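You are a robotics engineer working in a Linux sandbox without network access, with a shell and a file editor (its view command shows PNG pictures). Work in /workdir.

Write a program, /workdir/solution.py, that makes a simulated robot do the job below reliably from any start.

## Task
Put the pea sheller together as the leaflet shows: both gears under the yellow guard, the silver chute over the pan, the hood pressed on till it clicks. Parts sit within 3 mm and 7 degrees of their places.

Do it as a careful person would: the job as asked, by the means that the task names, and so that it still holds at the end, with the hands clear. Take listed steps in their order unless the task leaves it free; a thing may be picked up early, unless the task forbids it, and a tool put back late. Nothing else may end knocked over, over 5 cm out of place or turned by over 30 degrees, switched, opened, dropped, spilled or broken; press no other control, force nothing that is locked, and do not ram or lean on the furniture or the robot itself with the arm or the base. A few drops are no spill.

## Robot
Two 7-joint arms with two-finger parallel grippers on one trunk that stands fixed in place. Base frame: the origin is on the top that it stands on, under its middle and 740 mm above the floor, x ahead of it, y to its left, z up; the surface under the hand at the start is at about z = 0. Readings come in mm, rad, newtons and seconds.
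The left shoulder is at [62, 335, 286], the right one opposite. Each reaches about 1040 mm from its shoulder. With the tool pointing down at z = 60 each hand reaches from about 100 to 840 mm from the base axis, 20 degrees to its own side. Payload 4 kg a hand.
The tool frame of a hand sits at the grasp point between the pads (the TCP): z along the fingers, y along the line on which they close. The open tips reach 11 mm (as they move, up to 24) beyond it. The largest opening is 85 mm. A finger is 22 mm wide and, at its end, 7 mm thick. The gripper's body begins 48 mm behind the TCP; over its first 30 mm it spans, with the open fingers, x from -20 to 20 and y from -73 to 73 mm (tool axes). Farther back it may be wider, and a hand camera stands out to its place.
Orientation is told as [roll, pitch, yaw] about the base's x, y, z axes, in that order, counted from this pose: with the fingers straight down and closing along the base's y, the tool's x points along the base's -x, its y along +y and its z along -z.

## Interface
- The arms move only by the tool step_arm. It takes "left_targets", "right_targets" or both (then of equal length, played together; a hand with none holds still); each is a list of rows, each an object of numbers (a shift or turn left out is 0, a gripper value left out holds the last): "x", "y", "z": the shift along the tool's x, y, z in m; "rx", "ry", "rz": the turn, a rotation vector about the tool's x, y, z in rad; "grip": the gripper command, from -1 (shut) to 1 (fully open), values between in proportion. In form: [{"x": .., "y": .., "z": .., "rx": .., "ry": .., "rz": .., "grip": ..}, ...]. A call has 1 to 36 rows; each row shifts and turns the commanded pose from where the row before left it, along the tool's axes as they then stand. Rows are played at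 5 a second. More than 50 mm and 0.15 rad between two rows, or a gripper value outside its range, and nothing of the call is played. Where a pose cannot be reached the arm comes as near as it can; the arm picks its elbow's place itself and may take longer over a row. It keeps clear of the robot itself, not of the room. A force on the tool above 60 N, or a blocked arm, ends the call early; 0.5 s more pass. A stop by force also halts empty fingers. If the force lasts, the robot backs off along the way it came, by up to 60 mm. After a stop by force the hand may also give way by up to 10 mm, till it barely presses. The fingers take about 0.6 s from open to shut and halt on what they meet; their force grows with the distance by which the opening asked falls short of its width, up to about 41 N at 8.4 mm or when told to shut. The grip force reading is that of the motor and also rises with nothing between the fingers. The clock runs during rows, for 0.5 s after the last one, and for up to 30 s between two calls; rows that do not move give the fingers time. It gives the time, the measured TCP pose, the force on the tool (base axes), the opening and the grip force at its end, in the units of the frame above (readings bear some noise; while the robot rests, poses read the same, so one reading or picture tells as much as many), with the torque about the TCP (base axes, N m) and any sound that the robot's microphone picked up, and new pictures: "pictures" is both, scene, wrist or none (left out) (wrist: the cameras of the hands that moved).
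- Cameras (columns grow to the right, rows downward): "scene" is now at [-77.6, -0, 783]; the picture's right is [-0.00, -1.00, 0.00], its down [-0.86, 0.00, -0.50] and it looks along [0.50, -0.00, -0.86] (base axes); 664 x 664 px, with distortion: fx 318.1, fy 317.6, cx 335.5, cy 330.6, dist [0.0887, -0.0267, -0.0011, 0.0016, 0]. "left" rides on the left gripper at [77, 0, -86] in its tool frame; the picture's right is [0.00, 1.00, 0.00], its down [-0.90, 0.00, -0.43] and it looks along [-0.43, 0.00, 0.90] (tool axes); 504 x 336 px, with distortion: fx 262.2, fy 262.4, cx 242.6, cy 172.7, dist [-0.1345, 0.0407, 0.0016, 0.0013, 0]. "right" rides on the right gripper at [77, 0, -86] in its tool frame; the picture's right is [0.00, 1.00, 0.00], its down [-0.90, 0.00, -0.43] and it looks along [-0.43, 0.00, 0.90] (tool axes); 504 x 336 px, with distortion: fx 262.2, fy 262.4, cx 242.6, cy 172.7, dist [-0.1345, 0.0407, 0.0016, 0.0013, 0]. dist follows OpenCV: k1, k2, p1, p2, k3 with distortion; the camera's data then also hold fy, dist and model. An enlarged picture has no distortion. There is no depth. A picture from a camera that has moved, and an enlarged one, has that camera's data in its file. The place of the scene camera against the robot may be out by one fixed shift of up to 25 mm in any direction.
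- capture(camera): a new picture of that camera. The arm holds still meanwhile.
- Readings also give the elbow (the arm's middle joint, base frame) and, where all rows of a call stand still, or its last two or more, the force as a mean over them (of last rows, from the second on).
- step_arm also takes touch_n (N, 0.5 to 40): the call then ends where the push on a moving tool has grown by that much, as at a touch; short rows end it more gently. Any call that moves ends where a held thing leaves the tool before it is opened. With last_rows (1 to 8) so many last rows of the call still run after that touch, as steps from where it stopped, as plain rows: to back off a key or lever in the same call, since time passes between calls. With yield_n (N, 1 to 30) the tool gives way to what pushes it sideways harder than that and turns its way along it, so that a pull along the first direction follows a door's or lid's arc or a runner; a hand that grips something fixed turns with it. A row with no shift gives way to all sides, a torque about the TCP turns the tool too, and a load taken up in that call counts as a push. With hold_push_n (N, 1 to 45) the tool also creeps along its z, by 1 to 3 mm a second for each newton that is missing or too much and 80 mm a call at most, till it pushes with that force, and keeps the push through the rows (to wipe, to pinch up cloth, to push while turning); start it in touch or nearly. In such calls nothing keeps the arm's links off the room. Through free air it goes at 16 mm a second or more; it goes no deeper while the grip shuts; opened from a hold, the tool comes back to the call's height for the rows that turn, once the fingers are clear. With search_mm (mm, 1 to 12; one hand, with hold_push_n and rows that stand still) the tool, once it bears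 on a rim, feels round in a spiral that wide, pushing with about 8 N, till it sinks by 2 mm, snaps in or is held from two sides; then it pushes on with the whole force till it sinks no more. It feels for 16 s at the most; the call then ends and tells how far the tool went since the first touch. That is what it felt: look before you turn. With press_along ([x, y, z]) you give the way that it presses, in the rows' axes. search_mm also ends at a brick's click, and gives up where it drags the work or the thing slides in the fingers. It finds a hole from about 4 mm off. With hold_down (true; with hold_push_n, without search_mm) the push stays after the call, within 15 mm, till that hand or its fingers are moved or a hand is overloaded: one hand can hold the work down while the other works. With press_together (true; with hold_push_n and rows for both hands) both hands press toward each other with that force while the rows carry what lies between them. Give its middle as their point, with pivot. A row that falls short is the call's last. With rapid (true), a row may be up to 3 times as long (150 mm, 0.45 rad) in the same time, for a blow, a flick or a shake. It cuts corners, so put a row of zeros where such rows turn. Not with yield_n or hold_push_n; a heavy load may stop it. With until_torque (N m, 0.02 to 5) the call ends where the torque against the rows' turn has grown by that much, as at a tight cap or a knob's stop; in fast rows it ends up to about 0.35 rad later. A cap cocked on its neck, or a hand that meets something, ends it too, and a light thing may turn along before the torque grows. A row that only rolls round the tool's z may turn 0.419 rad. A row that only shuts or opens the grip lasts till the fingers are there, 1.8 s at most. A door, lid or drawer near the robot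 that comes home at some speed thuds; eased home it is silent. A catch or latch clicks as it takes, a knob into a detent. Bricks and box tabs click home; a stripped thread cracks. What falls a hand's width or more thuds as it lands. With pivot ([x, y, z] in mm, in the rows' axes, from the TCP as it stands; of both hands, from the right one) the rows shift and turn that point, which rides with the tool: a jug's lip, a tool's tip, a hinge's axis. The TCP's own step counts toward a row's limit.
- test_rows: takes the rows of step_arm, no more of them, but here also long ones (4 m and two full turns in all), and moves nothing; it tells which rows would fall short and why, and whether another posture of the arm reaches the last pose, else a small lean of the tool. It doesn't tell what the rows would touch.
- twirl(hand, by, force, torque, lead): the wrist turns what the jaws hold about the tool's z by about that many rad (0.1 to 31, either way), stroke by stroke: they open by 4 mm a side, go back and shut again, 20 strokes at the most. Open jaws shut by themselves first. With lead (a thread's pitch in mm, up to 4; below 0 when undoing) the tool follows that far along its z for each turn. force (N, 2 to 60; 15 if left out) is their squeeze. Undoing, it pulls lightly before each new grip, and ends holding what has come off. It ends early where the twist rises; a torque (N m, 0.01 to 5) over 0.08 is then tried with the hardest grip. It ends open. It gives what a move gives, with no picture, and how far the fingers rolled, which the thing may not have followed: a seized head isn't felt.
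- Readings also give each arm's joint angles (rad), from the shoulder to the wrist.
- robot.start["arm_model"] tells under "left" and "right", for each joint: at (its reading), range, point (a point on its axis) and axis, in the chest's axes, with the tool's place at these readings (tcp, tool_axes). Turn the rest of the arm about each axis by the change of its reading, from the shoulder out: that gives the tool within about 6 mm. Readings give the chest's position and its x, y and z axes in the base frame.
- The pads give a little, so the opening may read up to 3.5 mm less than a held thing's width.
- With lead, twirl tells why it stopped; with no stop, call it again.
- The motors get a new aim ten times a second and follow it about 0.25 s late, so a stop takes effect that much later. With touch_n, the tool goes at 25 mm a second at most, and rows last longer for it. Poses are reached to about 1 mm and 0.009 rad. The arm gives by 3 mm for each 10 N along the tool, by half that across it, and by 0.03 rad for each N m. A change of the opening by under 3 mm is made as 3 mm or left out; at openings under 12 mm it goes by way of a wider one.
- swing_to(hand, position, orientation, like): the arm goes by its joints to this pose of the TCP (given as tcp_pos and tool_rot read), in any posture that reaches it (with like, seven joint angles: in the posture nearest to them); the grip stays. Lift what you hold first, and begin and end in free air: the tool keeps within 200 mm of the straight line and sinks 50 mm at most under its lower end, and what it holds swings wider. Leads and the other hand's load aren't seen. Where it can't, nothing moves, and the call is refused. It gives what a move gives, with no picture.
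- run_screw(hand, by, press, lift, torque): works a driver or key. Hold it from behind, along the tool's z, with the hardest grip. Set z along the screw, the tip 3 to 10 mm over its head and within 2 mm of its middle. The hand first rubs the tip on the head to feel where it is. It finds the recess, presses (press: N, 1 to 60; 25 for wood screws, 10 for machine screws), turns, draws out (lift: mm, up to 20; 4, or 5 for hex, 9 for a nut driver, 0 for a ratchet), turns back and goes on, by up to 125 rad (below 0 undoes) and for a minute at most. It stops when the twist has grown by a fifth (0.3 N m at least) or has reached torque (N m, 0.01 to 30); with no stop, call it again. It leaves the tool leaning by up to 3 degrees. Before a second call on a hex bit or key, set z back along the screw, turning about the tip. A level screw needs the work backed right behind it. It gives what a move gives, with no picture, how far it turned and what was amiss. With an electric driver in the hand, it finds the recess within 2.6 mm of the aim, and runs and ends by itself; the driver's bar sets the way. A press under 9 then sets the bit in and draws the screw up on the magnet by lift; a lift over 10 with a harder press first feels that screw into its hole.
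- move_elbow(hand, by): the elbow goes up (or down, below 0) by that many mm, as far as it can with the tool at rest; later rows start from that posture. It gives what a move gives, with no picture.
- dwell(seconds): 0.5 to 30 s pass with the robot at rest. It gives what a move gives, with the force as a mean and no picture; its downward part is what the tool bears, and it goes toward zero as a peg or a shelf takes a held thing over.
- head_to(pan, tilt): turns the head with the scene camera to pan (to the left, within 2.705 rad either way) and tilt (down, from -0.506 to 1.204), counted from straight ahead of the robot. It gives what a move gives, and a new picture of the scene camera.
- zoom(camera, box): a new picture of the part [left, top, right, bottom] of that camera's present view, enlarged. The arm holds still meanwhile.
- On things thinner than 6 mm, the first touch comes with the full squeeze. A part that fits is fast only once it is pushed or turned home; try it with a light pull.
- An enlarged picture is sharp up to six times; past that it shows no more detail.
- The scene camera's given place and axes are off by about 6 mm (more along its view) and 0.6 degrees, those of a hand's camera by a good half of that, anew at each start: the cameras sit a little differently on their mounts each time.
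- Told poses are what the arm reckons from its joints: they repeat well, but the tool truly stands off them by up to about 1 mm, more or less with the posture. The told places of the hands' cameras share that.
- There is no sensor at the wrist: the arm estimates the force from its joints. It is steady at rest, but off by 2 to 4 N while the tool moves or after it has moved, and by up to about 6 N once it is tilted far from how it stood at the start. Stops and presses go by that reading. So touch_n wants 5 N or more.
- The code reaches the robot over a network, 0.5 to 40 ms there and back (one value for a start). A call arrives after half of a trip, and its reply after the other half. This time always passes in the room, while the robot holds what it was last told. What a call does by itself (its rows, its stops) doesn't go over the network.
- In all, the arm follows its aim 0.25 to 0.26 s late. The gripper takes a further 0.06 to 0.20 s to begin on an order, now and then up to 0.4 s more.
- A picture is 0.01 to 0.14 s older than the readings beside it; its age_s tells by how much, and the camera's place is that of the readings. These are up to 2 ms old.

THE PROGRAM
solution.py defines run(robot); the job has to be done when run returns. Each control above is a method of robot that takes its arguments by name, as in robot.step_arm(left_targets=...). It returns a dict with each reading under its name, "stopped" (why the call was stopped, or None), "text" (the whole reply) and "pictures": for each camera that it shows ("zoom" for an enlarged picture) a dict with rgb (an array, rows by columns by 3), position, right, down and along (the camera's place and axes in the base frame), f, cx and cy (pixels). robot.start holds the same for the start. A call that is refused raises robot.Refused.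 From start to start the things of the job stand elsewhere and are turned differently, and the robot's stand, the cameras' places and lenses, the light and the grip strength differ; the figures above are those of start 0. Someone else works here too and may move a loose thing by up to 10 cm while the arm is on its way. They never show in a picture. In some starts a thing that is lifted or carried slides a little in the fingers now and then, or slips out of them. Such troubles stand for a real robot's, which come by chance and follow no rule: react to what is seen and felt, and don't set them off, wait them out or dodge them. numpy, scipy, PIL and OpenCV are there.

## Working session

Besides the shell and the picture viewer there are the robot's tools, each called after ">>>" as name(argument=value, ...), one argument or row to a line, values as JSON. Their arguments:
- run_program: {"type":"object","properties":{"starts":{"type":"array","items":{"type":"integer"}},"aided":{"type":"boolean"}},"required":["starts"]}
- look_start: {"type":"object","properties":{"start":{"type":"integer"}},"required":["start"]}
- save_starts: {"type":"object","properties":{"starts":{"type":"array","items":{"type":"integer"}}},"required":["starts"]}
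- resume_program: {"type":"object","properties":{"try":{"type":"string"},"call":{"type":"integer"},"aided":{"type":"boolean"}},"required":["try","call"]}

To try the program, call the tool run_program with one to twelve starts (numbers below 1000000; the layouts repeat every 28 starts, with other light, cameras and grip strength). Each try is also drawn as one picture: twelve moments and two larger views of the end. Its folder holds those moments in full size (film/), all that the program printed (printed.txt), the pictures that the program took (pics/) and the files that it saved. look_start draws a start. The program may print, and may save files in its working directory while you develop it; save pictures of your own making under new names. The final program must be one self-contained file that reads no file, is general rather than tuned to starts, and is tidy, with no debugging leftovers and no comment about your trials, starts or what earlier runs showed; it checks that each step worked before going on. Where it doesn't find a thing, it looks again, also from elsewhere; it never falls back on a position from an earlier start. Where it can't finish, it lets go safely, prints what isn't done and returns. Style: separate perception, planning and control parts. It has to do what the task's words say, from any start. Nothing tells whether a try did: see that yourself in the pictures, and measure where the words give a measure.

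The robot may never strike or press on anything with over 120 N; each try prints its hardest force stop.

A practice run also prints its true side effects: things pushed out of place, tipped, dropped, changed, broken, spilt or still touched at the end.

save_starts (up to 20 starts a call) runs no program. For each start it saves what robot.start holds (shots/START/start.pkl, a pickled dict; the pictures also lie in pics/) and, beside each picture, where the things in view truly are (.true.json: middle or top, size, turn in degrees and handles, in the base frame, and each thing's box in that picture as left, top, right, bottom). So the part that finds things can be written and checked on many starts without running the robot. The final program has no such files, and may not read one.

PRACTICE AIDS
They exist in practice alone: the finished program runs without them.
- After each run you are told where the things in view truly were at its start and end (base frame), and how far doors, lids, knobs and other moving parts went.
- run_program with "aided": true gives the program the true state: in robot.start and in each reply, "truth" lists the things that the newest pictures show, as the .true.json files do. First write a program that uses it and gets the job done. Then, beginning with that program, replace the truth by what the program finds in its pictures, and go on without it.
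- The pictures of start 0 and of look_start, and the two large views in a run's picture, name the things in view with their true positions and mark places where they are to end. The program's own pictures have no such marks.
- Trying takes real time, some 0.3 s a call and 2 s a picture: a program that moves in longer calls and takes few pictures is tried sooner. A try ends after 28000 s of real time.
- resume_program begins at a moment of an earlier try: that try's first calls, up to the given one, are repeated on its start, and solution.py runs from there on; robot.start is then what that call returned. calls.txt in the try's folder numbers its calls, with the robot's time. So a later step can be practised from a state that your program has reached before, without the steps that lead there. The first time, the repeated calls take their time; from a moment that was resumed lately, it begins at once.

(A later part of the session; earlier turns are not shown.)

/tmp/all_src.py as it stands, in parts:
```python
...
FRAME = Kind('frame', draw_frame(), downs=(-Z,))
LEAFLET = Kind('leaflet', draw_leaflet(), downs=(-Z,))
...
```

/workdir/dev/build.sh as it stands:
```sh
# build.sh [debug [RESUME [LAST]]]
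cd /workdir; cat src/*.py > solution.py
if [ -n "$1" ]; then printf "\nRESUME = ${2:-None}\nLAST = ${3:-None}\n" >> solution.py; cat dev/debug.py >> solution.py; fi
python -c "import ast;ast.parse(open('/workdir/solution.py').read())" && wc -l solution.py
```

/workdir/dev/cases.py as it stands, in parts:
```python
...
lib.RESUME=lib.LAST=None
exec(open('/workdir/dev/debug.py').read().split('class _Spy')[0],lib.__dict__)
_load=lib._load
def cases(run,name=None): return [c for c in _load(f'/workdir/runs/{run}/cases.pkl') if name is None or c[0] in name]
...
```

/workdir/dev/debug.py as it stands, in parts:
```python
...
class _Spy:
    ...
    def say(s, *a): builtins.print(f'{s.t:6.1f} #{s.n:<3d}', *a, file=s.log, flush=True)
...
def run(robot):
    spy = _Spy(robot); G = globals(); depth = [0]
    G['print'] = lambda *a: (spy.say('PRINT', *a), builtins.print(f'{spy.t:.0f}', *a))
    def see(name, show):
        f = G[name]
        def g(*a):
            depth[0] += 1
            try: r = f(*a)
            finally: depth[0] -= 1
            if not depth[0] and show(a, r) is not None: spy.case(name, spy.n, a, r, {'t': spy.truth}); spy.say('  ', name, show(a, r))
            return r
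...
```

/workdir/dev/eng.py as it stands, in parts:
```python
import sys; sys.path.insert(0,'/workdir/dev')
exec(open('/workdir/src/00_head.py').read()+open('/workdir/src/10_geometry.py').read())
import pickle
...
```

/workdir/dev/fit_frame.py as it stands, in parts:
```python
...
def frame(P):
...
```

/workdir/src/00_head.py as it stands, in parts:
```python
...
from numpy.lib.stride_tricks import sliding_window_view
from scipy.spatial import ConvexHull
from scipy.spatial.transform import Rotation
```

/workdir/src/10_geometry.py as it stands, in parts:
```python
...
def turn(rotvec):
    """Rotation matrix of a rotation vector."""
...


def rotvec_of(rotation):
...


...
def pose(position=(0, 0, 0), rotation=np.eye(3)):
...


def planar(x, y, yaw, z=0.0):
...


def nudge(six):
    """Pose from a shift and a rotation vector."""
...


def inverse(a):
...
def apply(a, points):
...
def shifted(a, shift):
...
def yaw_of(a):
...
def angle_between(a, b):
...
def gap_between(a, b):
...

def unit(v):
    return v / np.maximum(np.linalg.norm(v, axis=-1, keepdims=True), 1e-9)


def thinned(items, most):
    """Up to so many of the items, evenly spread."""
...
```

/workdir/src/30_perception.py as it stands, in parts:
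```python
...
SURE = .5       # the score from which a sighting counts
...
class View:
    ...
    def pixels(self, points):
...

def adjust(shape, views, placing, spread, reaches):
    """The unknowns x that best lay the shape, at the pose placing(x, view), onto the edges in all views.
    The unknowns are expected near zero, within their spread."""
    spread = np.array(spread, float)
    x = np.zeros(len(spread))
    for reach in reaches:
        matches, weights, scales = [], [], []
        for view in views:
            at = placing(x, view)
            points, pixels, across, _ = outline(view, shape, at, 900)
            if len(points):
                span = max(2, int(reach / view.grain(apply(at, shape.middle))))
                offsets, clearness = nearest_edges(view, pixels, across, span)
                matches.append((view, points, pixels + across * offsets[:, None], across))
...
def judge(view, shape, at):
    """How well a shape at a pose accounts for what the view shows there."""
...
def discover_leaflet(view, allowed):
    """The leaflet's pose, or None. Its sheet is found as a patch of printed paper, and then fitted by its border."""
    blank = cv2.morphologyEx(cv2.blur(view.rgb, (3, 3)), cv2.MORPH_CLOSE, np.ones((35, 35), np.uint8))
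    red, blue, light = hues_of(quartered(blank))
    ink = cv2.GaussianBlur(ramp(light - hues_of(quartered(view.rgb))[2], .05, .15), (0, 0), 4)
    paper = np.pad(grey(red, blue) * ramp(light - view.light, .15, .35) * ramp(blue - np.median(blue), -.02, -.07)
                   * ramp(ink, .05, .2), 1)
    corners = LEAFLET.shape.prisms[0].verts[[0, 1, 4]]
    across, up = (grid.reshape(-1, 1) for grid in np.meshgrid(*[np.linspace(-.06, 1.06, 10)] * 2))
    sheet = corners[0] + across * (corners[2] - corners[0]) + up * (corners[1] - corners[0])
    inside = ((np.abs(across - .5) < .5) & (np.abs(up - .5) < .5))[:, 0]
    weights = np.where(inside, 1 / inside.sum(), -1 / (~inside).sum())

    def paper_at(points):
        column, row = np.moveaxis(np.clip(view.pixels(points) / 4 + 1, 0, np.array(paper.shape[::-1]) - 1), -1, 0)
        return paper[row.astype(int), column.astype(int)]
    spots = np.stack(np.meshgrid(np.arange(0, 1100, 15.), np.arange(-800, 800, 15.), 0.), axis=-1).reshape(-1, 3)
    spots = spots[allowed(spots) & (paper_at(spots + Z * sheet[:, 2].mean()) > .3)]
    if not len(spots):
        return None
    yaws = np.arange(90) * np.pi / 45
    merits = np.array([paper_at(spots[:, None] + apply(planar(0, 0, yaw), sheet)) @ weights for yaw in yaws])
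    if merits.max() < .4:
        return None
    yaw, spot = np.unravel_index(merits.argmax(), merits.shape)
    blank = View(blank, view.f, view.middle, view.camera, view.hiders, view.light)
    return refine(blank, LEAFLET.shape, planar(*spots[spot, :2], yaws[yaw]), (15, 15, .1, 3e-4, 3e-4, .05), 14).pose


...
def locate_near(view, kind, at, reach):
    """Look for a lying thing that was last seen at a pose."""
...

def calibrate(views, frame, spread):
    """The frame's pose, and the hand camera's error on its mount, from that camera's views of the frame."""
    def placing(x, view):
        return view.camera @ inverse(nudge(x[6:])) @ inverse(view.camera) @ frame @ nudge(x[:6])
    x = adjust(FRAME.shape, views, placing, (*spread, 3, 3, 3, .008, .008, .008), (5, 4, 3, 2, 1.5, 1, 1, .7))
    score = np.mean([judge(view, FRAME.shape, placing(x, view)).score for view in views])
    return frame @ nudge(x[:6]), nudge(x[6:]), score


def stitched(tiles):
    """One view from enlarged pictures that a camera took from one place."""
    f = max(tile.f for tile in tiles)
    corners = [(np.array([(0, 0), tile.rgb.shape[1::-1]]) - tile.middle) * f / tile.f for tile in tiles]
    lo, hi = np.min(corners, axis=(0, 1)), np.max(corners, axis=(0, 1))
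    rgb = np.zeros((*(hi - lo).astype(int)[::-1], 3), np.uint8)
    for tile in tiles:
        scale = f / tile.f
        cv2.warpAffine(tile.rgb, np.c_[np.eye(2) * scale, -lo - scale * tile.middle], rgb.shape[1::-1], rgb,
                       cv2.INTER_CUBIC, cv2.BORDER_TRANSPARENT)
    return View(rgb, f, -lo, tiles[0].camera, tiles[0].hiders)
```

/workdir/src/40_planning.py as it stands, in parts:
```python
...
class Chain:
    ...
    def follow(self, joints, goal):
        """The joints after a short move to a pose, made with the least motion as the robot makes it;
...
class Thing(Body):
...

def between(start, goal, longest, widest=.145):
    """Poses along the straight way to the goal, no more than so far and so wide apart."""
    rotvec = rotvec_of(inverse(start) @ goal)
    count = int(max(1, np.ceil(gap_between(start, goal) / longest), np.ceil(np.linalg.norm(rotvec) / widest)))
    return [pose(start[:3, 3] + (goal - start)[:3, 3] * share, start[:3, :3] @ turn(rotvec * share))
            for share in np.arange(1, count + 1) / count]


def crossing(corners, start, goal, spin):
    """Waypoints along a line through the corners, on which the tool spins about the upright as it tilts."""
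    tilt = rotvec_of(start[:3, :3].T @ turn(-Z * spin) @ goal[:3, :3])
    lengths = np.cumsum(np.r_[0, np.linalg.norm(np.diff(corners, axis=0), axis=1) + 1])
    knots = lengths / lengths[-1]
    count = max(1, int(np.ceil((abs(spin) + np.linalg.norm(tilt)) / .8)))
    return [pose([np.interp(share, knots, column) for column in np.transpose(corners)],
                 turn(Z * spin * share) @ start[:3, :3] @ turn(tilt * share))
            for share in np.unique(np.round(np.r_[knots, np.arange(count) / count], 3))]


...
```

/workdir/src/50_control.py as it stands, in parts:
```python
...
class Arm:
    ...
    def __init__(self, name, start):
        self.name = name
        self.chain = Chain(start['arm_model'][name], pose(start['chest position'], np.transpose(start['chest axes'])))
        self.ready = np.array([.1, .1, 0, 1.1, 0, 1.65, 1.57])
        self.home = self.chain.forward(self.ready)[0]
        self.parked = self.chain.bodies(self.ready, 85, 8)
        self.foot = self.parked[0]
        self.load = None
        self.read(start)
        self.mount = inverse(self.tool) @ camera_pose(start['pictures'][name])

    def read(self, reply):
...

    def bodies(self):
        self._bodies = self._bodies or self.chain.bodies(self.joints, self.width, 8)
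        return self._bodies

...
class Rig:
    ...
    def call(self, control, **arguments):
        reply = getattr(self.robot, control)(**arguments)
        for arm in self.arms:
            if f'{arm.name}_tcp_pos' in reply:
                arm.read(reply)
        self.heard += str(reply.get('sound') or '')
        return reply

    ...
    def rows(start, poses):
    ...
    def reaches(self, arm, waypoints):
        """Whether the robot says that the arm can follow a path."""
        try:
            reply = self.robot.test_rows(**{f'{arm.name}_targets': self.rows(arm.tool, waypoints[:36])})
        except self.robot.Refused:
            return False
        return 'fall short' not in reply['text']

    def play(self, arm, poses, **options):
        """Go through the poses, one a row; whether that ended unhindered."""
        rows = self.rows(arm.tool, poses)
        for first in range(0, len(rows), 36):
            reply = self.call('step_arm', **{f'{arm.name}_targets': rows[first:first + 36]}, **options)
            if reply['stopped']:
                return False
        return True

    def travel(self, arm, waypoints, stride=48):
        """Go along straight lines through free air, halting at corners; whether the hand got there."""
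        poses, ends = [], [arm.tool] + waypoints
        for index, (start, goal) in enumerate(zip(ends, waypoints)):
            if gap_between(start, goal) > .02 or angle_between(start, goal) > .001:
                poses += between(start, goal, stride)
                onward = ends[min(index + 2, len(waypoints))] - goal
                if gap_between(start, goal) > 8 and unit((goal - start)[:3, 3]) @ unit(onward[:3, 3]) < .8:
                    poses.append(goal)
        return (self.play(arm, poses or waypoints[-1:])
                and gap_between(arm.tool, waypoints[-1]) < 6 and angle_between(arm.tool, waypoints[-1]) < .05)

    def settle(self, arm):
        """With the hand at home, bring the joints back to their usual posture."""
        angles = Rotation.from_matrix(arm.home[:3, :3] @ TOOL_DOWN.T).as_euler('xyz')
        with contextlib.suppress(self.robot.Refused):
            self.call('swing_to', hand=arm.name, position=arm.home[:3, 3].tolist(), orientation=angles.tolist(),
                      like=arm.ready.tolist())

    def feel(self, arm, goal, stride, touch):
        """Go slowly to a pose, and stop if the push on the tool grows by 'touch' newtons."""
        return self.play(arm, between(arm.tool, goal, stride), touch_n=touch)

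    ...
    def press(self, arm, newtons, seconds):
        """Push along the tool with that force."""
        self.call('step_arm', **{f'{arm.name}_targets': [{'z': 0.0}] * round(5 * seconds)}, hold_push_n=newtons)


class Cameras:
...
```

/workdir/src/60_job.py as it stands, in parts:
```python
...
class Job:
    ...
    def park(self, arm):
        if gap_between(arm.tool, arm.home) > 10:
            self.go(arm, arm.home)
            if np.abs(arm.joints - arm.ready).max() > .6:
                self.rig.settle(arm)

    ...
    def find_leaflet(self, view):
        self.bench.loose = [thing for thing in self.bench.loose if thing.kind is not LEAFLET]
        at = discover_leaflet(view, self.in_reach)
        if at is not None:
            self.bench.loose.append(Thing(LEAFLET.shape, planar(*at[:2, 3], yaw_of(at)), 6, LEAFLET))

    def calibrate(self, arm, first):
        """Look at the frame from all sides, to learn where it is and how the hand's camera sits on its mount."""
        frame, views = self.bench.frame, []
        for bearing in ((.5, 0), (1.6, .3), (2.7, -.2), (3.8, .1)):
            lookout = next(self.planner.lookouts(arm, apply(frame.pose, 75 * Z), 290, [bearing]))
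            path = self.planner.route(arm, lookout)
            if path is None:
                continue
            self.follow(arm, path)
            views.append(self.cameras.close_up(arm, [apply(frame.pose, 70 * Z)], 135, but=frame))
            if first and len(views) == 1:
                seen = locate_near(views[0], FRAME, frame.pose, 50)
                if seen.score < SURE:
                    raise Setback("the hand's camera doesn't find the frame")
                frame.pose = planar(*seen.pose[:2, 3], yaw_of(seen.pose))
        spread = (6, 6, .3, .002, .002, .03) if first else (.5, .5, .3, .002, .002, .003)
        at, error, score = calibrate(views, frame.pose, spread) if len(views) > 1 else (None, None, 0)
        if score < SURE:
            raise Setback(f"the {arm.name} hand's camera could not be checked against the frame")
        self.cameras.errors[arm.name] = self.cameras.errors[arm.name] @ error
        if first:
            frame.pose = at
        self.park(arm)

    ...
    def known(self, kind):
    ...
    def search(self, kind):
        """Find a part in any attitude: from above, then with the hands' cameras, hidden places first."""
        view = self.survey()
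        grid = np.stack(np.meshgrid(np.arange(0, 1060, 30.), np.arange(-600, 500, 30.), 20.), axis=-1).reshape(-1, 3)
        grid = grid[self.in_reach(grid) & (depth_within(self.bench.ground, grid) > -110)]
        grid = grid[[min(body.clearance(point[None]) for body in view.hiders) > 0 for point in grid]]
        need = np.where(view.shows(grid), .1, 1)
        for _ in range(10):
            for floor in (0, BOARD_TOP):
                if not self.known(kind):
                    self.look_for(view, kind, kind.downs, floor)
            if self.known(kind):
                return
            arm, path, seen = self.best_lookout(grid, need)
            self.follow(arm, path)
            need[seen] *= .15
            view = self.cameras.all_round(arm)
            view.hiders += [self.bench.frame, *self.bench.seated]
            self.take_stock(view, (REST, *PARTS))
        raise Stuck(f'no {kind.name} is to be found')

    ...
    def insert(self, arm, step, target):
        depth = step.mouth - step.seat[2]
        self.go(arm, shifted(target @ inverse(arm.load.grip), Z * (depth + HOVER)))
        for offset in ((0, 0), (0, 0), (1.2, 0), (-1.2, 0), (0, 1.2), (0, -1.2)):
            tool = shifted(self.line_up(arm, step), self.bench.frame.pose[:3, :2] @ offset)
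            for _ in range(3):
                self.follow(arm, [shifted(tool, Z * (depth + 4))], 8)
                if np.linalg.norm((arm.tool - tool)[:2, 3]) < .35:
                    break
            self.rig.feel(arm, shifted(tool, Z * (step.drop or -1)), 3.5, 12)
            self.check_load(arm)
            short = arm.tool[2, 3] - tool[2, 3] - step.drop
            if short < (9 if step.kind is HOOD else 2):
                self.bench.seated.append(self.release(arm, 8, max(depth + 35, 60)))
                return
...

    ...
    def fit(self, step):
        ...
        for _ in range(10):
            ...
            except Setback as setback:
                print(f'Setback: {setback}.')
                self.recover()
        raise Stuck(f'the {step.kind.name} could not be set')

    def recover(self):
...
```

```bash
cd /workdir; python - <<'E'
def sub(p,pairs):
    s=open(p).read()
    for a,b in pairs:
        assert s.count(a)==1,(p,a,s.count(a)); s=s.replace(a,b)
    open(p,'w').write(s)
open('dev/ed.py','w').write('''def sub(p,*pairs):
    p='/workdir/src/'+p if '/' not in p else p; s=open(p).read()
    for a,b in zip(pairs[::2],pairs[1::2]):
        assert s.count(a)==1,(p,a,s.count(a)); s=s.replace(a,b)
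    open(p,'w').write(s)
def block(p,start,end,new):
    p='/workdir/src/'+p if '/' not in p else p; s=open(p).read(); assert s.count(start)==1,(start,s.count(start)); a=s.index(start); b=s.index(end,a+1) if end else len(s)
    open(p,'w').write(s[:a]+new+s[b:])
''')
import sys; sys.path.insert(0,'dev')
from ed import *
sub('00_head.py','from scipy.spatial import ConvexHull\n','from scipy.optimize import least_squares\nfrom scipy.spatial import ConvexHull\n')
sub('10_geometry.py','''def unit(v):''','''def part_way(start, goal, share):
    """The pose that lies that share of the way from one pose to another."""
    rotation = start[:3, :3] @ turn(rotvec_of(inverse(start) @ goal) * share)
    return pose(start[:3, 3] + (goal - start)[:3, 3] * share, rotation)


def unit(v):''')
block('40_planning.py','def between(','def crossing','''def between(start, goal, longest, widest=.14):
    """Poses along the straight way to the goal, no more than so far and so wide apart."""
    count = int(np.ceil(max(1, gap_between(start, goal) / longest, angle_between(start, goal) / widest)))
    return [part_way(start, goal, share) for share in np.arange(1, count + 1) / count]


''')
sub('30_perception.py','merits.max() < .4','merits.max() < .6',
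'''def adjust(shape, views, placing, spread, reaches):''','''def adjust(shape, views, placing, spread, reaches, start=0):''',
'x = np.zeros(len(spread))\n','x = np.zeros(len(spread)) + start\n')
block('30_perception.py','def calibrate(','def stitched','''def calibrate(views, frame, spread):
    """The frame's pose, and the hand camera's error on its mount, from that camera's views of the frame."""
    spread, corners = np.r_[spread, 3.5, 3.5, 3.5, .008, .008, .008], thinned(FRAME.shape.verts, 20)
    rough = [(view, locate_near(view, FRAME, frame, 18)) for view in views]

    def placing(x, view):
        return view.camera @ inverse(nudge(x[6:])) @ inverse(view.camera) @ frame @ nudge(x[:6])

    def misses(x):
        gaps = [view.pixels(apply(placing(x, view), corners)) - view.pixels(apply(seen.pose, corners))
                for view, seen in rough if seen.score > SURE]
        return np.r_[np.ravel(gaps) / 3, x / spread]
    start = least_squares(misses, np.zeros(12), x_scale=spread).x
    x = adjust(FRAME.shape, views, placing, spread, (3, 2.5, 2, 1.5, 1, 1, .7), start)
    score = np.mean([judge(view, FRAME.shape, placing(x, view)).score for view in views])
    return frame @ nudge(x[:6]), nudge(x[6:]), score


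''')
sub('50_control.py','''        self.read(start)
''','''        self.read(start)
        self.aim = self.tool
''','''    def bodies(self):
''','''    def sent_to(self, aim):
        """Keep track of the commanded pose, from which rows count. It isn't told, but each call ends close to it."""
        close = gap_between(aim, self.tool) < 2.5 and angle_between(aim, self.tool) < .025
        self.aim = part_way(aim, self.tool, .15 if close else 1)

    @property
    def at_home(self):
        return gap_between(self.tool, self.home) < 15

    def bodies(self):
''',"reply.get('sound')","reply.get('heard')",
'''self.rows(arm.tool, waypoints[:36])})''','''self.rows(arm.aim, waypoints[:36])})''',
'''        return 'fall short' not in reply['text']
''','''        in_the_way = 'other arm' in reply['text'] and not all(other.at_home for other in self.arms if other is not arm)
        return in_the_way or 'fall short' not in reply['text']
''','''        """Whether the robot says that the arm can follow a path."""''','''        """Whether the robot says that the arm can follow a path once the other one is parked."""''',
'''        rows = self.rows(arm.tool, poses)
        for first in range(0, len(rows), 36):
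            reply = self.call('step_arm', **{f'{arm.name}_targets': rows[first:first + 36]}, **options)
            if reply['stopped']:
                return False
        return True
''','''        for first in range(0, len(poses), 36):
            batch = poses[first:first + 36]
            stopped = self.call('step_arm', **{f'{arm.name}_targets': self.rows(arm.aim, batch)}, **options)['stopped']
            arm.sent_to(arm.tool if stopped else batch[-1])
            if stopped:
                return False
        return True
''','poses, ends = [], [arm.tool] + waypoints','poses, ends = [], [arm.aim] + waypoints',
'''                      like=arm.ready.tolist())
''','''                      like=arm.ready.tolist())
            arm.sent_to(arm.home)
''','between(arm.tool, goal, stride), touch_n','between(arm.aim, goal, stride), touch_n',
'''hold_push_n=newtons)
''','''hold_push_n=newtons)
        arm.sent_to(arm.tool)
''','stride=48','stride=47')
sub('60_job.py','stride=48','stride=47','if gap_between(arm.tool, arm.home) > 10:','if not arm.at_home:',
'''        self.bench.loose = [thing for thing in self.bench.loose if thing.kind is not LEAFLET]
        at = discover_leaflet(view, self.in_reach)
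        if at is not None:
            self.bench.loose.append(Thing(LEAFLET.shape, planar(*at[:2, 3], yaw_of(at)), 6, LEAFLET))
''','''        at = discover_leaflet(view, self.in_reach)
        if at is not None:
            self.bench.loose = [thing for thing in self.bench.loose if thing.kind is not LEAFLET]
            self.bench.loose.append(Thing(LEAFLET.shape, planar(*at[:2, 3], yaw_of(at)), 8, LEAFLET))
''','''                frame.pose = planar(*seen.pose[:2, 3], yaw_of(seen.pose))
''','''                correction = planar(*seen.pose[:2, 3], yaw_of(seen.pose)) @ inverse(frame.pose)
                for body in self.bench.bodies():
                    body.pose = correction @ body.pose
''','''            for _ in range(3):
                self.follow(arm, [shifted(tool, Z * (depth + 4))], 8)
                if np.linalg.norm((arm.tool - tool)[:2, 3]) < .35:
                    break
''','''            self.follow(arm, [shifted(tool, Z * (depth + 4))], 8)
''','''        for _ in range(10):
            try:
                if not self.known(step.kind):
''','''        for attempt in range(8):
            try:
                if attempt and troubled:
                    self.recover()
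                troubled = False
                if not self.known(step.kind):
''','''                print(f'Setback: {setback}.')
                self.recover()
''','''                print(f'Setback: {setback}.')
                troubled = True
''')
E
cd dev; python - <<'E'
from cases import *
for run in ('010_start25','010_start1','010_start2'):
    for c in cases(run,['calibrate']):
        t0=time.time(); r=lib.calibrate(*c[2]); print(run,'%.2f -> %.2f'%(c[3][2],r[2]),r[0][:3,3],r[1][:3,3],np.degrees(rotvec_of(r[1])),'%.1f'%(time.time()-t0))
E
python mock.py "[0,1]"
```

```text
010_start25 0.76 -> 0.76 [390.45 -29.68   0.42] [ 3.2  -1.97  3.1 ] [-0.37 -0.35  0.32] 1.2
010_start25 0.38 -> 0.74 [390.68 -30.11   0.88] [ 0.58 -4.47 -5.86] [0.22 0.15 0.01] 1.5
010_start1 0.79 -> 0.79 [389.33 -29.69   0.29] [-2.79 -2.56  5.08] [ 0.36  0.19 -0.08] 1.2
010_start1 0.75 -> 0.75 [388.66 -29.99   0.55] [ 0.67  0.36 -6.9 ] [ 0.03 -0.08 -0.08] 1.2
010_start2 0.75 -> 0.75 [439.98 -29.97   0.36] [-0.33  0.84 -4.8 ] [ 0.11  0.08 -0.17] 1.5
010_start2 0.75 -> 0.75 [439.59 -30.12   0.84] [-2.54 -4.94 -3.84] [-0.05  0.08 -0.07] 1.6
0 sim 403 cpu 16 calls 183 tests 60 sw 3 pea p:r0 bronz:r0 bronz:l0 crank:r11 nylon:l0 nylon:l0 plain:r22* plain:l0 press:l0 press:r11 hull :r0 feed :l0 gear :l0 hood:l44s0.2 |
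1 sim 365 cpu 10 calls 170 tests 58 sw 3 pea p:l0 bronz:r0 bronz:r11 crank:r3 nylon:r0 nylon:r0 plain:r11p1 press:l0 press:l0 hull :r0 feed :l0 gear :r0 hood:r33p1 |
```

```bash
cd /workdir; python - <<'E'
import sys; sys.path.insert(0,'dev')
from ed import *
sub('/workdir/dev/debug.py',"G['print'] = lambda *a: (spy.say('PRINT', *a), builtins.print(f'{spy.t:.0f}', *a))","G['print'] = lambda *a: spy.say('PRINT', *a)")
E
sh dev/build.sh debug
```

```text
2078 solution.py
```

>>> run_program(
  starts=[0,1,2,3,5,8,13,14,16,18,19,21],
  aided=true,
)

```text
start 0: the program ran to its end; ended at 451 s after 302 calls; force stops 0; side effects: none; picture: runs/011_start0/film.png
truly, at the start (base frame, mm): pea pan middle [522.0, -221.0, 17.0], turned 130.0 degrees; bronze bearing middle [198.0, 190.0, 7.0], turned -35.0 degrees; bronze bearing middle [215.0, -317.0, 7.0], turned 159.0 degrees; nylon bearing middle [217.0, -200.0, 13.0], turned 136.0 degrees; nylon bearing middle [443.0, 103.0, 13.0], turned -175.0 degrees; pressure block middle [282.0, 46.0, 10.0], turned -125.0 degrees; pressure block middle [401.0, -182.0, 10.0], turned 64.0 degrees; crank roller middle [782.0, -136.0, 11.0], turned -2.0 degrees; plain roller middle [730.0, 36.0, 16.0], turned 77.0 degrees; feed chute middle [309.0, 134.0, 23.0], turned 171.0 degrees; hull chute middle [278.0, -45.0, 18.0], turned 4.0 degrees; gear guard middle [129.0, -202.0, 38.0], turned -29.0 degrees; roller hood middle [921.0, 75.0, 16.0], turned 137.0 degrees
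truly, at the end (base frame, mm): pea pan middle [490.0, -98.0, 35.0], turned -180.0 degrees; bronze bearing middle [444.0, -30.0, 93.0], turned 0.0 degrees; bronze bearing middle [536.0, -30.0, 93.0], turned -180.0 degrees; nylon bearing middle [536.0, -29.0, 113.0], turned -180.0 degrees; nylon bearing middle [444.0, -30.0, 113.0], turned -180.0 degrees; pressure block middle [444.0, -30.0, 137.0], turned -180.0 degrees; pressure block middle [536.0, -30.0, 137.0], turned 0.0 degrees; crank roller middle [507.0, -30.0, 74.0], turned 0.0 degrees; plain roller middle [482.0, -30.0, 126.0], turned 0.0 degrees; feed chute middle [489.0, -85.0, 107.0], turned 0.0 degrees; hull chute middle [490.0, 25.0, 102.0], turned 0.0 degrees; roller hood middle [490.0, -30.0, 155.0], turned 180.0 degrees; roller rest middle [738.0, -23.0, 14.0], turned 31.0 degrees; leaflet middle [672.0, 299.0, 133.0], turned 3.0 degrees
:
  File "solution.py", line 2075, in run
    try: _run(spy)
         ~~~~^^^^^
  File "solution.py", line 1941, in run
    job.park(arm)
    ~~~~~~~~^^^^^
  File "solution.py", line 1598, in park
    self.go(arm, arm.home)
    ~~~~~~~^^^^^^^^^^^^^^^
  File "solution.py", line 1588, in go
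    raise Setback(f'the {arm.name} hand has no clear way')
<run_path>.Setback: the left hand has no clear way

start 1: the program ran to its end; ended at 558 s after 387 calls; force stops 0; side effects: none; picture: runs/011_start1/film.png
truly, at the start (base frame, mm): pea pan middle [307.0, 151.0, 17.0], turned -75.0 degrees; bronze bearing middle [342.0, -256.0, 7.0], turned -114.0 degrees; bronze bearing middle [132.0, -28.0, 7.0], turned -97.0 degrees; nylon bearing middle [228.0, -53.0, 13.0], turned -55.0 degrees; nylon bearing middle [525.0, -154.0, 13.0], turned 42.0 degrees; pressure block middle [139.0, -80.0, 10.0], turned -132.0 degrees; pressure block middle [284.0, -212.0, 10.0], turned -53.0 degrees; crank roller middle [675.0, -226.0, 11.0], turned 9.0 degrees; plain roller middle [543.0, -40.0, 13.0], turned -113.0 degrees; feed chute middle [62.0, -175.0, 23.0], turned -11.0 degrees; hull chute middle [28.0, 128.0, 18.0], turned 117.0 degrees; gear guard middle [196.0, 30.0, 38.0], turned 116.0 degrees; roller hood middle [851.0, -21.0, 16.0], turned 87.0 degrees; leaflet middle [621.0, 311.0, 133.0], turned 4.0 degrees
truly, at the end (base frame, mm): pea pan middle [390.0, -99.0, 35.0], turned 0.0 degrees; bronze bearing middle [344.0, -30.0, 93.0], turned 180.0 degrees; nylon bearing middle [436.0, -30.0, 113.0], turned 0.0 degrees; nylon bearing middle [344.0, -30.0, 113.0], turned 0.0 degrees; pressure block middle [344.0, -30.0, 137.0], turned -180.0 degrees; pressure block middle [436.0, -29.0, 137.0], turned 0.0 degrees; crank roller middle [407.0, -30.0, 74.0], turned 0.0 degrees; plain roller middle [381.0, -29.0, 126.0], turned 0.0 degrees; feed chute middle [390.0, -85.0, 107.0], turned 0.0 degrees; hull chute middle [390.0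, 25.0, 102.0], turned 0.0 degrees; gear guard middle [318.0, -29.0, 110.0], turned 0.0 degrees; roller hood middle [852.0, -28.0, 16.0], turned 87.0 degrees

start 2: the program ran to its end; ended at 137 s after 84 calls; force stops 0; side effects: sheller low0 is still touched; picture: runs/011_start2/film.png
truly, at the start (base frame, mm): pea pan middle [666.0, 82.0, 17.0], turned -43.0 degrees; bronze bearing middle [350.0, -207.0, 7.0], turned 143.0 degrees; bronze bearing middle [236.0, 149.0, 7.0], turned -89.0 degrees; nylon bearing middle [443.0, -194.0, 13.0], turned -50.0 degrees; nylon bearing middle [323.0, -278.0, 13.0], turned -57.0 degrees; pressure block middle [571.0, 128.0, 10.0], turned 40.0 degrees; pressure block middle [461.0, 135.0, 10.0], turned 82.0 degrees; crank roller middle [791.0, -118.0, 11.0], turned 0.0 degrees; plain roller middle [741.0, -213.0, 13.0], turned 173.0 degrees; feed chute middle [151.0, -24.0, 23.0], turned -97.0 degrees; hull chute middle [355.0, 154.0, 18.0], turned -106.0 degrees; gear guard middle [24.0, 102.0, 38.0], turned -172.0 degrees; roller hood middle [832.0, 9.0, 16.0], turned -57.0 degrees; leaflet middle [712.0, 303.0, 133.0], turned 5.0 degrees
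truly, at the end (base frame, mm): pea pan middle [441.0, -99.0, 35.0], turned 0.0 degrees; bronze bearing middle [488.0, -286.0, 503.0], turned -175.0 degrees; bronze bearing middle [236.0, 149.0, 7.0], turned -89.0 degrees; nylon bearing middle [443.0, -194.0, 13.0], turned -50.0 degrees; nylon bearing middle [323.0, -278.0, 13.0], turned -57.0 degrees; pressure block middle [571.0, 128.0, 10.0], turned 40.0 degrees; pressure block middle [461.0, 135.0, 10.0], turned 82.0 degrees; crank roller middle [791.0, -118.0, 11.0], turned 0.0 degrees; plain roller middle [741.0, -213.0, 13.0], turned 173.0 degrees; feed chute middle [151.0, -24.0, 23.0], turned -97.0 degrees; hull chute middle [355.0, 154.0, 18.0], turned -106.0 degrees; gear guard middle [24.0, 102.0, 38.0], turned -172.0 degrees; roller hood middle [832.0, 9.0, 16.0], turned -57.0 degrees

start 3: the program ran to its end; ended at 161 s after 117 calls; force stops 0; side effects: none; picture: runs/011_start3/film.png
truly, at the start (base frame, mm): pea pan middle [675.0, -165.0, 17.0], turned 97.0 degrees; bronze bearing middle [423.0, 131.0, 7.0], turned 151.0 degrees; bronze bearing middle [278.0, 9.0, 7.0], turned 29.0 degrees; nylon bearing middle [510.0, 76.0, 13.0], turned -46.0 degrees; nylon bearing middle [267.0, -318.0, 13.0], turned -114.0 degrees; pressure block middle [452.0, -199.0, 10.0], turned -91.0 degrees; pressure block middle [352.0, 62.0, 10.0], turned -141.0 degrees; crank roller middle [841.0, -93.0, 11.0], turned 0.0 degrees; plain roller middle [809.0, 91.0, 13.0], turned 113.0 degrees; feed chute middle [69.0, -125.0, 23.0], turned -179.0 degrees; hull chute middle [355.0, -241.0, 18.0], turned -12.0 degrees; gear guard middle [135.0, -37.0, 38.0], turned -149.0 degrees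; roller hood middle [935.0, 45.0, 16.0], turned -18.0 degrees
truly, at the end (base frame, mm): pea pan middle [490.0, -98.0, 35.0], turned -180.0 degrees; bronze bearing middle [536.0, -30.0, 93.0], turned 180.0 degrees; bronze bearing middle [444.0, -30.0, 93.0], turned 0.0 degrees; nylon bearing middle [510.0, 76.0, 13.0], turned -46.0 degrees; nylon bearing middle [267.0, -318.0, 13.0], turned -114.0 degrees; pressure block middle [452.0, -199.0, 10.0], turned -91.0 degrees; pressure block middle [352.0, 62.0, 10.0], turned -141.0 degrees; crank roller middle [841.0, -93.0, 11.0], turned 0.0 degrees; plain roller middle [809.0, 91.0, 13.0], turned 113.0 degrees; feed chute middle [69.0, -125.0, 23.0], turned -179.0 degrees; hull chute middle [355.0, -241.0, 18.0], turned -12.0 degrees; gear guard middle [135.0, -37.0, 38.0], turned -149.0 degrees; roller hood middle [935.0, 45.0, 16.0], turned -18.0 degrees

start 5: the program ran to its end; ended at 411 s after 288 calls; force stops 0; side effects: none; picture: runs/011_start5/film.png
truly, at the start (base frame, mm): pea pan middle [521.0, -265.0, 17.0], turned -128.0 degrees; bronze bearing middle [326.0, 176.0, 7.0], turned 47.0 degrees; bronze bearing middle [309.0, 7.0, 7.0], turned -179.0 degrees; nylon bearing middle [516.0, 135.0, 13.0], turned 1.0 degrees; nylon bearing middle [225.0, -106.0, 13.0], turned -125.0 degrees; pressure block middle [569.0, 162.0, 10.0], turned -13.0 degrees; pressure block middle [178.0, 30.0, 10.0], turned -19.0 degrees; crank roller middle [845.0, -247.0, 11.0], turned 18.0 degrees; plain roller middle [756.0, 79.0, 13.0], turned 155.0 degrees; feed chute middle [357.0, -233.0, 23.0], turned 105.0 degrees; hull chute middle [172.0, 175.0, 18.0], turned 22.0 degrees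; gear guard middle [397.0, 66.0, 38.0], turned 67.0 degrees; roller hood middle [909.0, -11.0, 16.0], turned 32.0 degrees
truly, at the end (base frame, mm): pea pan middle [490.0, -97.0, 35.0], turned -180.0 degrees; bronze bearing middle [536.0, -30.0, 93.0], turned 0.0 degrees; bronze bearing middle [444.0, -30.0, 93.0], turned 180.0 degrees; nylon bearing middle [444.0, -30.0, 113.0], turned 0.0 degrees; nylon bearing middle [536.0, -30.0, 113.0], turned 180.0 degrees; pressure block middle [536.0, -30.0, 137.0], turned 0.0 degrees; crank roller middle [508.0, -30.0, 74.0], turned 0.0 degrees; plain roller middle [481.0, -30.0, 126.0], turned 0.0 degrees; feed chute middle [490.0, -85.0, 107.0], turned 0.0 degrees; hull chute middle [491.0, 25.0, 102.0], turned 0.0 degrees; gear guard middle [419.0, -30.0, 110.0], turned 0.0 degrees; roller hood middle [490.0, -30.0, 155.0], turned 0.0 degrees; roller rest middle [740.0, -10.0, 14.0], turned 0.0 degrees

  File "solution.py", line 2075, in run
    try: _run(spy)
         ~~~~^^^^^
  File "solution.py", line 1941, in run
    job.park(arm)
    ~~~~~~~~^^^^^
  File "solution.py", line 1598, in park
    self.go(arm, arm.home)
    ~~~~~~~^^^^^^^^^^^^^^^
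  File "solution.py", line 1588, in go
    raise Setback(f'the {arm.name} hand has no clear way')
<run_path>.Setback: the right hand has no clear way

start 8: the program ran to its end; ended at 187 s after 129 calls; force stops 0; side effects: none; picture: runs/011_start8/film.png
truly, at the start (base frame, mm): pea pan middle [760.0, -273.0, 17.0], turned 33.0 degrees; bronze bearing middle [318.0, -99.0, 7.0], turned -75.0 degrees; bronze bearing middle [290.0, -258.0, 7.0], turned -5.0 degrees; nylon bearing middle [333.0, 148.0, 13.0], turned 36.0 degrees; nylon bearing middle [485.0, 158.0, 13.0], turned -100.0 degrees; pressure block middle [254.0, -128.0, 10.0], turned 6.0 degrees; pressure block middle [364.0, -210.0, 10.0], turned -91.0 degrees; crank roller middle [854.0, -118.0, 11.0], turned -1.0 degrees; plain roller middle [730.0, 66.0, 13.0], turned 160.0 degrees; feed chute middle [99.0, -182.0, 23.0], turned 11.0 degrees; hull chute middle [164.0, 192.0, 18.0], turned 52.0 degrees; gear guard middle [485.0, -181.0, 38.0], turned 156.0 degrees; roller hood middle [915.0, 97.0, 16.0], turned 13.0 degrees
truly, at the end (base frame, mm): pea pan middle [490.0, -98.0, 35.0], turned -179.0 degrees; bronze bearing middle [444.0, -29.0, 93.0], turned 0.0 degrees; bronze bearing middle [536.0, -30.0, 93.0], turned 0.0 degrees; nylon bearing middle [333.0, 148.0, 13.0], turned 36.0 degrees; nylon bearing middle [485.0, 158.0, 13.0], turned -100.0 degrees; pressure block middle [254.0, -128.0, 10.0], turned 6.0 degrees; pressure block middle [364.0, -210.0, 10.0], turned -91.0 degrees; crank roller middle [854.0, -118.0, 11.0], turned -1.0 degrees; plain roller middle [730.0, 66.0, 13.0], turned 160.0 degrees; feed chute middle [99.0, -182.0, 23.0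], turned 11.0 degrees; hull chute middle [164.0, 192.0, 18.0], turned 52.0 degrees; gear guard middle [485.0, -181.0, 38.0], turned 156.0 degrees; roller hood middle [915.0, 97.0, 16.0], turned 13.0 degrees

start 13: the program ran to its end; ended at 528 s after 389 calls; force stops 0; side effects: none; picture: runs/011_start13/film.png
truly, at the start (base frame, mm): pea pan middle [488.0, -283.0, 17.0], turned -7.0 degrees; bronze bearing middle [48.0, -98.0, 7.0], turned -29.0 degrees; bronze bearing middle [536.0, -193.0, 7.0], turned -155.0 degrees; nylon bearing middle [284.0, -197.0, 13.0], turned 60.0 degrees; nylon bearing middle [157.0, 111.0, 13.0], turned 63.0 degrees; pressure block middle [191.0, 50.0, 10.0], turned 41.0 degrees; pressure block middle [396.0, 76.0, 10.0], turned -70.0 degrees; crank roller middle [778.0, -226.0, 11.0], turned 24.0 degrees; plain roller middle [720.0, 89.0, 13.0], turned -153.0 degrees; feed chute middle [182.0, -276.0, 23.0], turned -1.0 degrees; hull chute middle [444.0, 155.0, 18.0], turned -12.0 degrees; gear guard middle [373.0, -240.0, 38.0], turned -34.0 degrees; roller hood middle [863.0, 22.0, 16.0], turned 139.0 degrees; roller rest middle [690.0, -10.0, 14.0], turned 0.0 degrees; leaflet middle [781.0, 275.0, 133.0], turned 3.0 degrees
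truly, at the end (base frame, mm): pea pan middle [440.0, -97.0, 35.0], turned 0.0 degrees; bronze bearing middle [486.0, -30.0, 93.0], turned -180.0 degrees; pressure block middle [394.0, -30.0, 137.0], turned -1.0 degrees; pressure block middle [486.0, -30.0, 137.0], turned 0.0 degrees; crank roller middle [457.0, -30.0, 74.0], turned 0.0 degrees; plain roller middle [432.0, -30.0, 126.0], turned 0.0 degrees; feed chute middle [441.0, -85.0, 107.0], turned 0.0 degrees; hull chute middle [439.0, 25.0, 102.0], turned 0.0 degrees; gear guard middle [369.0, -30.0, 110.0], turned 0.0 degrees; roller hood middle [440.0, -30.0, 155.0], turned 180.0 degrees

start 14: the program ran to its end; ended at 34 s after 26 calls; force stops 0; side effects: none; picture: runs/011_start14/film.png
truly, at the start (base frame, mm): pea pan middle [495.0, -285.0, 17.0], turned -179.0 degrees; bronze bearing middle [370.0, -236.0, 7.0], turned 89.0 degrees; bronze bearing middle [525.0, 98.0, 7.0], turned -129.0 degrees; nylon bearing middle [392.0, 120.0, 13.0], turned -59.0 degrees; nylon bearing middle [435.0, -206.0, 13.0], turned -46.0 degrees; pressure block middle [116.0, 9.0, 10.0], turned 83.0 degrees; pressure block middle [348.0, 73.0, 10.0], turned 81.0 degrees; crank roller middle [818.0, -189.0, 11.0], turned 34.0 degrees; plain roller middle [756.0, 130.0, 13.0], turned -8.0 degrees; feed chute middle [273.0, -20.0, 23.0], turned -175.0 degrees; hull chute middle [251.0, -190.0, 18.0], turned 113.0 degrees; gear guard middle [298.0, 129.0, 38.0], turned -68.0 degrees; roller hood middle [868.0, 26.0, 16.0], turned 88.0 degrees; leaflet middle [733.0, 262.0, 133.0], turned 0.0 degrees
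truly, at the end (base frame, mm): pea pan middle [495.0, -285.0, 17.0], turned -179.0 degrees; bronze bearing middle [370.0, -236.0, 7.0], turned 89.0 degrees; bronze bearing middle [525.0, 98.0, 7.0], turned -129.0 degrees; nylon bearing middle [392.0, 120.0, 13.0], turned -59.0 degrees; nylon bearing middle [435.0, -206.0, 13.0], turned -46.0 degrees; pressure block middle [116.0, 9.0, 10.0], turned 83.0 degrees; pressure block middle [348.0, 73.0, 10.0], turned 81.0 degrees; crank roller middle [818.0, -189.0, 11.0], turned 34.0 degrees; plain roller middle [756.0, 130.0, 13.0], turned -8.0 degrees; feed chute middle [273.0, -20.0, 23.0], turned -175.0 degrees; hull chute middle [251.0, -190.0, 18.0], turned 113.0 degrees; gear guard middle [298.0, 129.0, 38.0], turned -68.0 degrees; roller hood middle [868.0, 26.0, 16.0], turned 88.0 degrees; roller rest middle [740.0, -10.0, 14.0], turned 0.0 degrees; leaflet middle [733.0, 262.0, 133.0], turned 0.0 degrees

  File "solution.py", line 2075, in run
    try: _run(spy)
         ~~~~^^^^^
  File "solution.py", line 1941, in run
    job.park(arm)
    ~~~~~~~~^^^^^
  File "solution.py", line 1598, in park
    self.go(arm, arm.home)
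    ~~~~~~~^^^^^^^^^^^^^^^
  File "solution.py", line 1588, in go
    raise Setback(f'the {arm.name} hand has no clear way')
<run_path>.Setback: the right hand has no clear way

start 16: the program ran to its end; ended at 180 s after 136 calls; force stops 0; side effects: none; picture: runs/011_start16/film.png
truly, at the start (base frame, mm): pea pan middle [674.0, -106.0, 17.0], turned 4.0 degrees; bronze bearing middle [260.0, -67.0, 7.0], turned 83.0 degrees; bronze bearing middle [454.0, -250.0, 7.0], turned 176.0 degrees; nylon bearing middle [365.0, 86.0, 13.0], turned -94.0 degrees; nylon bearing middle [116.0, 1.0, 13.0], turned 178.0 degrees; pressure block middle [588.0, 127.0, 10.0], turned 133.0 degrees; pressure block middle [174.0, 144.0, 10.0], turned -100.0 degrees; crank roller middle [866.0, -182.0, 11.0], turned -10.0 degrees; plain roller middle [899.0, 8.0, 13.0], turned -48.0 degrees; feed chute middle [106.0, -150.0, 23.0], turned 43.0 degrees; hull chute middle [279.0, -244.0, 18.0], turned 172.0 degrees; gear guard middle [255.0, 9.0, 38.0], turned 170.0 degrees; roller hood middle [686.0, 95.0, 16.0], turned -166.0 degrees; leaflet middle [795.0, 281.0, 133.0], turned 0.0 degrees
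truly, at the end (base frame, mm): pea pan middle [491.0, -98.0, 35.0], turned 0.0 degrees; bronze bearing middle [536.0, -30.0, 93.0], turned 0.0 degrees; bronze bearing middle [444.0, -30.0, 93.0], turned -180.0 degrees; nylon bearing middle [365.0, 86.0, 13.0], turned -94.0 degrees; nylon bearing middle [116.0, 1.0, 13.0], turned 178.0 degrees; pressure block middle [588.0, 127.0, 10.0], turned 133.0 degrees; pressure block middle [174.0, 144.0, 10.0], turned -100.0 degrees; crank roller middle [866.0, -182.0, 11.0], turned -10.0 degrees; plain roller middle [899.0, 8.0, 13.0], turned -48.0 degrees; feed chute middle [106.0, -150.0, 23.0], turned 43.0 degrees; hull chute middle [279.0, -244.0, 18.0], turned 172.0 degrees; gear guard middle [255.0, 9.0, 38.0], turned 170.0 degrees; roller hood middle [686.0, 95.0, 16.0], turned -166.0 degrees

start 18: the program ran to its end; ended at 140 s after 75 calls; force stops 0; side effects: none; picture: runs/011_start18/film.png
truly, at the start (base frame, mm): pea pan middle [511.0, 105.0, 17.0], turned 60.0 degrees; bronze bearing middle [263.0, 34.0, 7.0], turned -41.0 degrees; bronze bearing middle [390.0, 240.0, 7.0], turned 140.0 degrees; nylon bearing middle [421.0, 132.0, 13.0], turned -145.0 degrees; nylon bearing middle [349.0, -55.0, 13.0], turned -157.0 degrees; pressure block middle [153.0, 83.0, 10.0], turned 140.0 degrees; pressure block middle [372.0, 83.0, 10.0], turned -159.0 degrees; crank roller middle [751.0, -153.0, 11.0], turned -34.0 degrees; plain roller middle [919.0, -24.0, 13.0], turned -158.0 degrees; feed chute middle [230.0, -312.0, 23.0], turned 73.0 degrees; hull chute middle [189.0, -55.0, 18.0], turned -11.0 degrees; gear guard middle [239.0, 150.0, 38.0], turned 120.0 degrees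; roller hood middle [778.0, 90.0, 16.0], turned -90.0 degrees
truly, at the end (base frame, mm): pea pan middle [491.0, -98.0, 35.0], turned -180.0 degrees; bronze bearing middle [263.0, 34.0, 7.0], turned -41.0 degrees; bronze bearing middle [390.0, 240.0, 7.0], turned 140.0 degrees; nylon bearing middle [421.0, 132.0, 13.0], turned -145.0 degrees; nylon bearing middle [349.0, -55.0, 13.0], turned -157.0 degrees; pressure block middle [153.0, 83.0, 10.0], turned 140.0 degrees; pressure block middle [372.0, 83.0, 10.0], turned -159.0 degrees; crank roller middle [751.0, -153.0, 11.0], turned -34.0 degrees; plain roller middle [919.0, -24.0, 13.0], turned -158.0 degrees; feed chute middle [230.0, -312.0, 23.0], turned 73.0 degrees; hull chute middle [189.0, -55.0, 18.0], turned -11.0 degrees; gear guard middle [239.0, 150.0, 38.0], turned 120.0 degrees; roller hood middle [778.0, 90.0, 16.0], turned -90.0 degrees; roller rest middle [740.0, -10.0, 14.0], turned 0.0 degrees

  File "solution.py", line 2075, in run
    try: _run(spy)
         ~~~~^^^^^
  File "solution.py", line 1941, in run
    job.park(arm)
    ~~~~~~~~^^^^^
  File "solution.py", line 1598, in park
    self.go(arm, arm.home)
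    ~~~~~~~^^^^^^^^^^^^^^^
  File "solution.py", line 1588, in go
    raise Setback(f'the {arm.name} hand has no clear way')
<run_path>.Setback: the right hand has no clear way

start 19: the program ran to its end; ended at 209 s after 135 calls; force stops 0; side effects: sheller drive is still touched; picture: runs/011_start19/film.png
truly, at the start (base frame, mm): pea pan middle [639.0, -235.0, 17.0], turned -88.0 degrees; bronze bearing middle [271.0, -180.0, 7.0], turned 177.0 degrees; bronze bearing middle [325.0, -192.0, 7.0], turned 23.0 degrees; nylon bearing middle [301.0, 44.0, 13.0], turned 83.0 degrees; nylon bearing middle [154.0, -203.0, 13.0], turned 0.0 degrees; pressure block middle [130.0, -289.0, 10.0], turned 39.0 degrees; pressure block middle [483.0, 109.0, 10.0], turned -109.0 degrees; crank roller middle [851.0, -145.0, 11.0], turned 9.0 degrees; plain roller middle [824.0, 37.0, 13.0], turned -162.0 degrees; feed chute middle [99.0, 80.0, 23.0], turned 83.0 degrees; hull chute middle [275.0, -41.0, 18.0], turned -87.0 degrees; gear guard middle [175.0, 37.0, 38.0], turned 167.0 degrees; roller hood middle [656.0, 99.0, 16.0], turned 2.0 degrees
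truly, at the end (base frame, mm): pea pan middle [491.0, -97.0, 35.0], turned 0.0 degrees; bronze bearing middle [444.0, -30.0, 93.0], turned 180.0 degrees; bronze bearing middle [536.0, -29.0, 93.0], turned 0.0 degrees; nylon bearing middle [301.0, 44.0, 13.0], turned 83.0 degrees; nylon bearing middle [154.0, -203.0, 13.0], turned 0.0 degrees; pressure block middle [130.0, -289.0, 10.0], turned 39.0 degrees; pressure block middle [483.0, 109.0, 10.0], turned -109.0 degrees; crank roller middle [512.0, -298.0, 515.0], turned -84.0 degrees; plain roller middle [824.0, 37.0, 13.0], turned -162.0 degrees; feed chute middle [99.0, 80.0, 23.0], turned 83.0 degrees; hull chute middle [275.0, -41.0, 18.0], turned -87.0 degrees; gear guard middle [175.0, 37.0, 38.0], turned 167.0 degrees; roller hood middle [656.0, 99.0, 16.0], turned 2.0 degrees

start 21: the program ran to its end; ended at 657 s after 453 calls; force stops 0; side effects: none; picture: runs/011_start21/film.png
truly, at the start (base frame, mm): pea pan middle [794.0, 137.0, 17.0], turned 92.0 degrees; bronze bearing middle [315.0, -99.0, 7.0], turned -116.0 degrees; bronze bearing middle [554.0, -262.0, 7.0], turned 69.0 degrees; nylon bearing middle [495.0, -239.0, 13.0], turned -46.0 degrees; nylon bearing middle [453.0, 82.0, 13.0], turned 177.0 degrees; pressure block middle [436.0, 187.0, 10.0], turned 166.0 degrees; pressure block middle [77.0, -53.0, 10.0], turned 158.0 degrees; crank roller middle [765.0, -188.0, 11.0], turned 8.0 degrees; plain roller middle [579.0, 76.0, 13.0], turned 151.0 degrees; feed chute middle [171.0, -171.0, 23.0], turned 125.0 degrees; hull chute middle [338.0, -202.0, 18.0], turned 167.0 degrees; gear guard middle [291.0, 15.0, 38.0], turned 78.0 degrees; roller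 hood middle [973.0, 58.0, 16.0], turned -56.0 degrees
truly, at the end (base frame, mm): pea pan middle [490.0, -98.0, 35.0], turned 0.0 degrees; bronze bearing middle [444.0, -30.0, 93.0], turned 180.0 degrees; bronze bearing middle [536.0, -30.0, 93.0], turned 0.0 degrees; nylon bearing middle [444.0, -30.0, 113.0], turned 0.0 degrees; nylon bearing middle [536.0, -30.0, 113.0], turned -180.0 degrees; pressure block middle [444.0, -29.0, 137.0], turned 179.0 degrees; crank roller middle [508.0, -30.0, 74.0], turned 0.0 degrees; plain roller middle [481.0, -30.0, 126.0], turned 0.0 degrees; feed chute middle [490.0, -85.0, 107.0], turned 0.0 degrees; hull chute middle [490.0, 25.0, 102.0], turned 0.0 degrees; gear guard middle [419.0, -29.0, 110.0], turned 0.0 degrees; roller hood middle [490.0, -30.0, 155.0], turned 0.0 degrees
```

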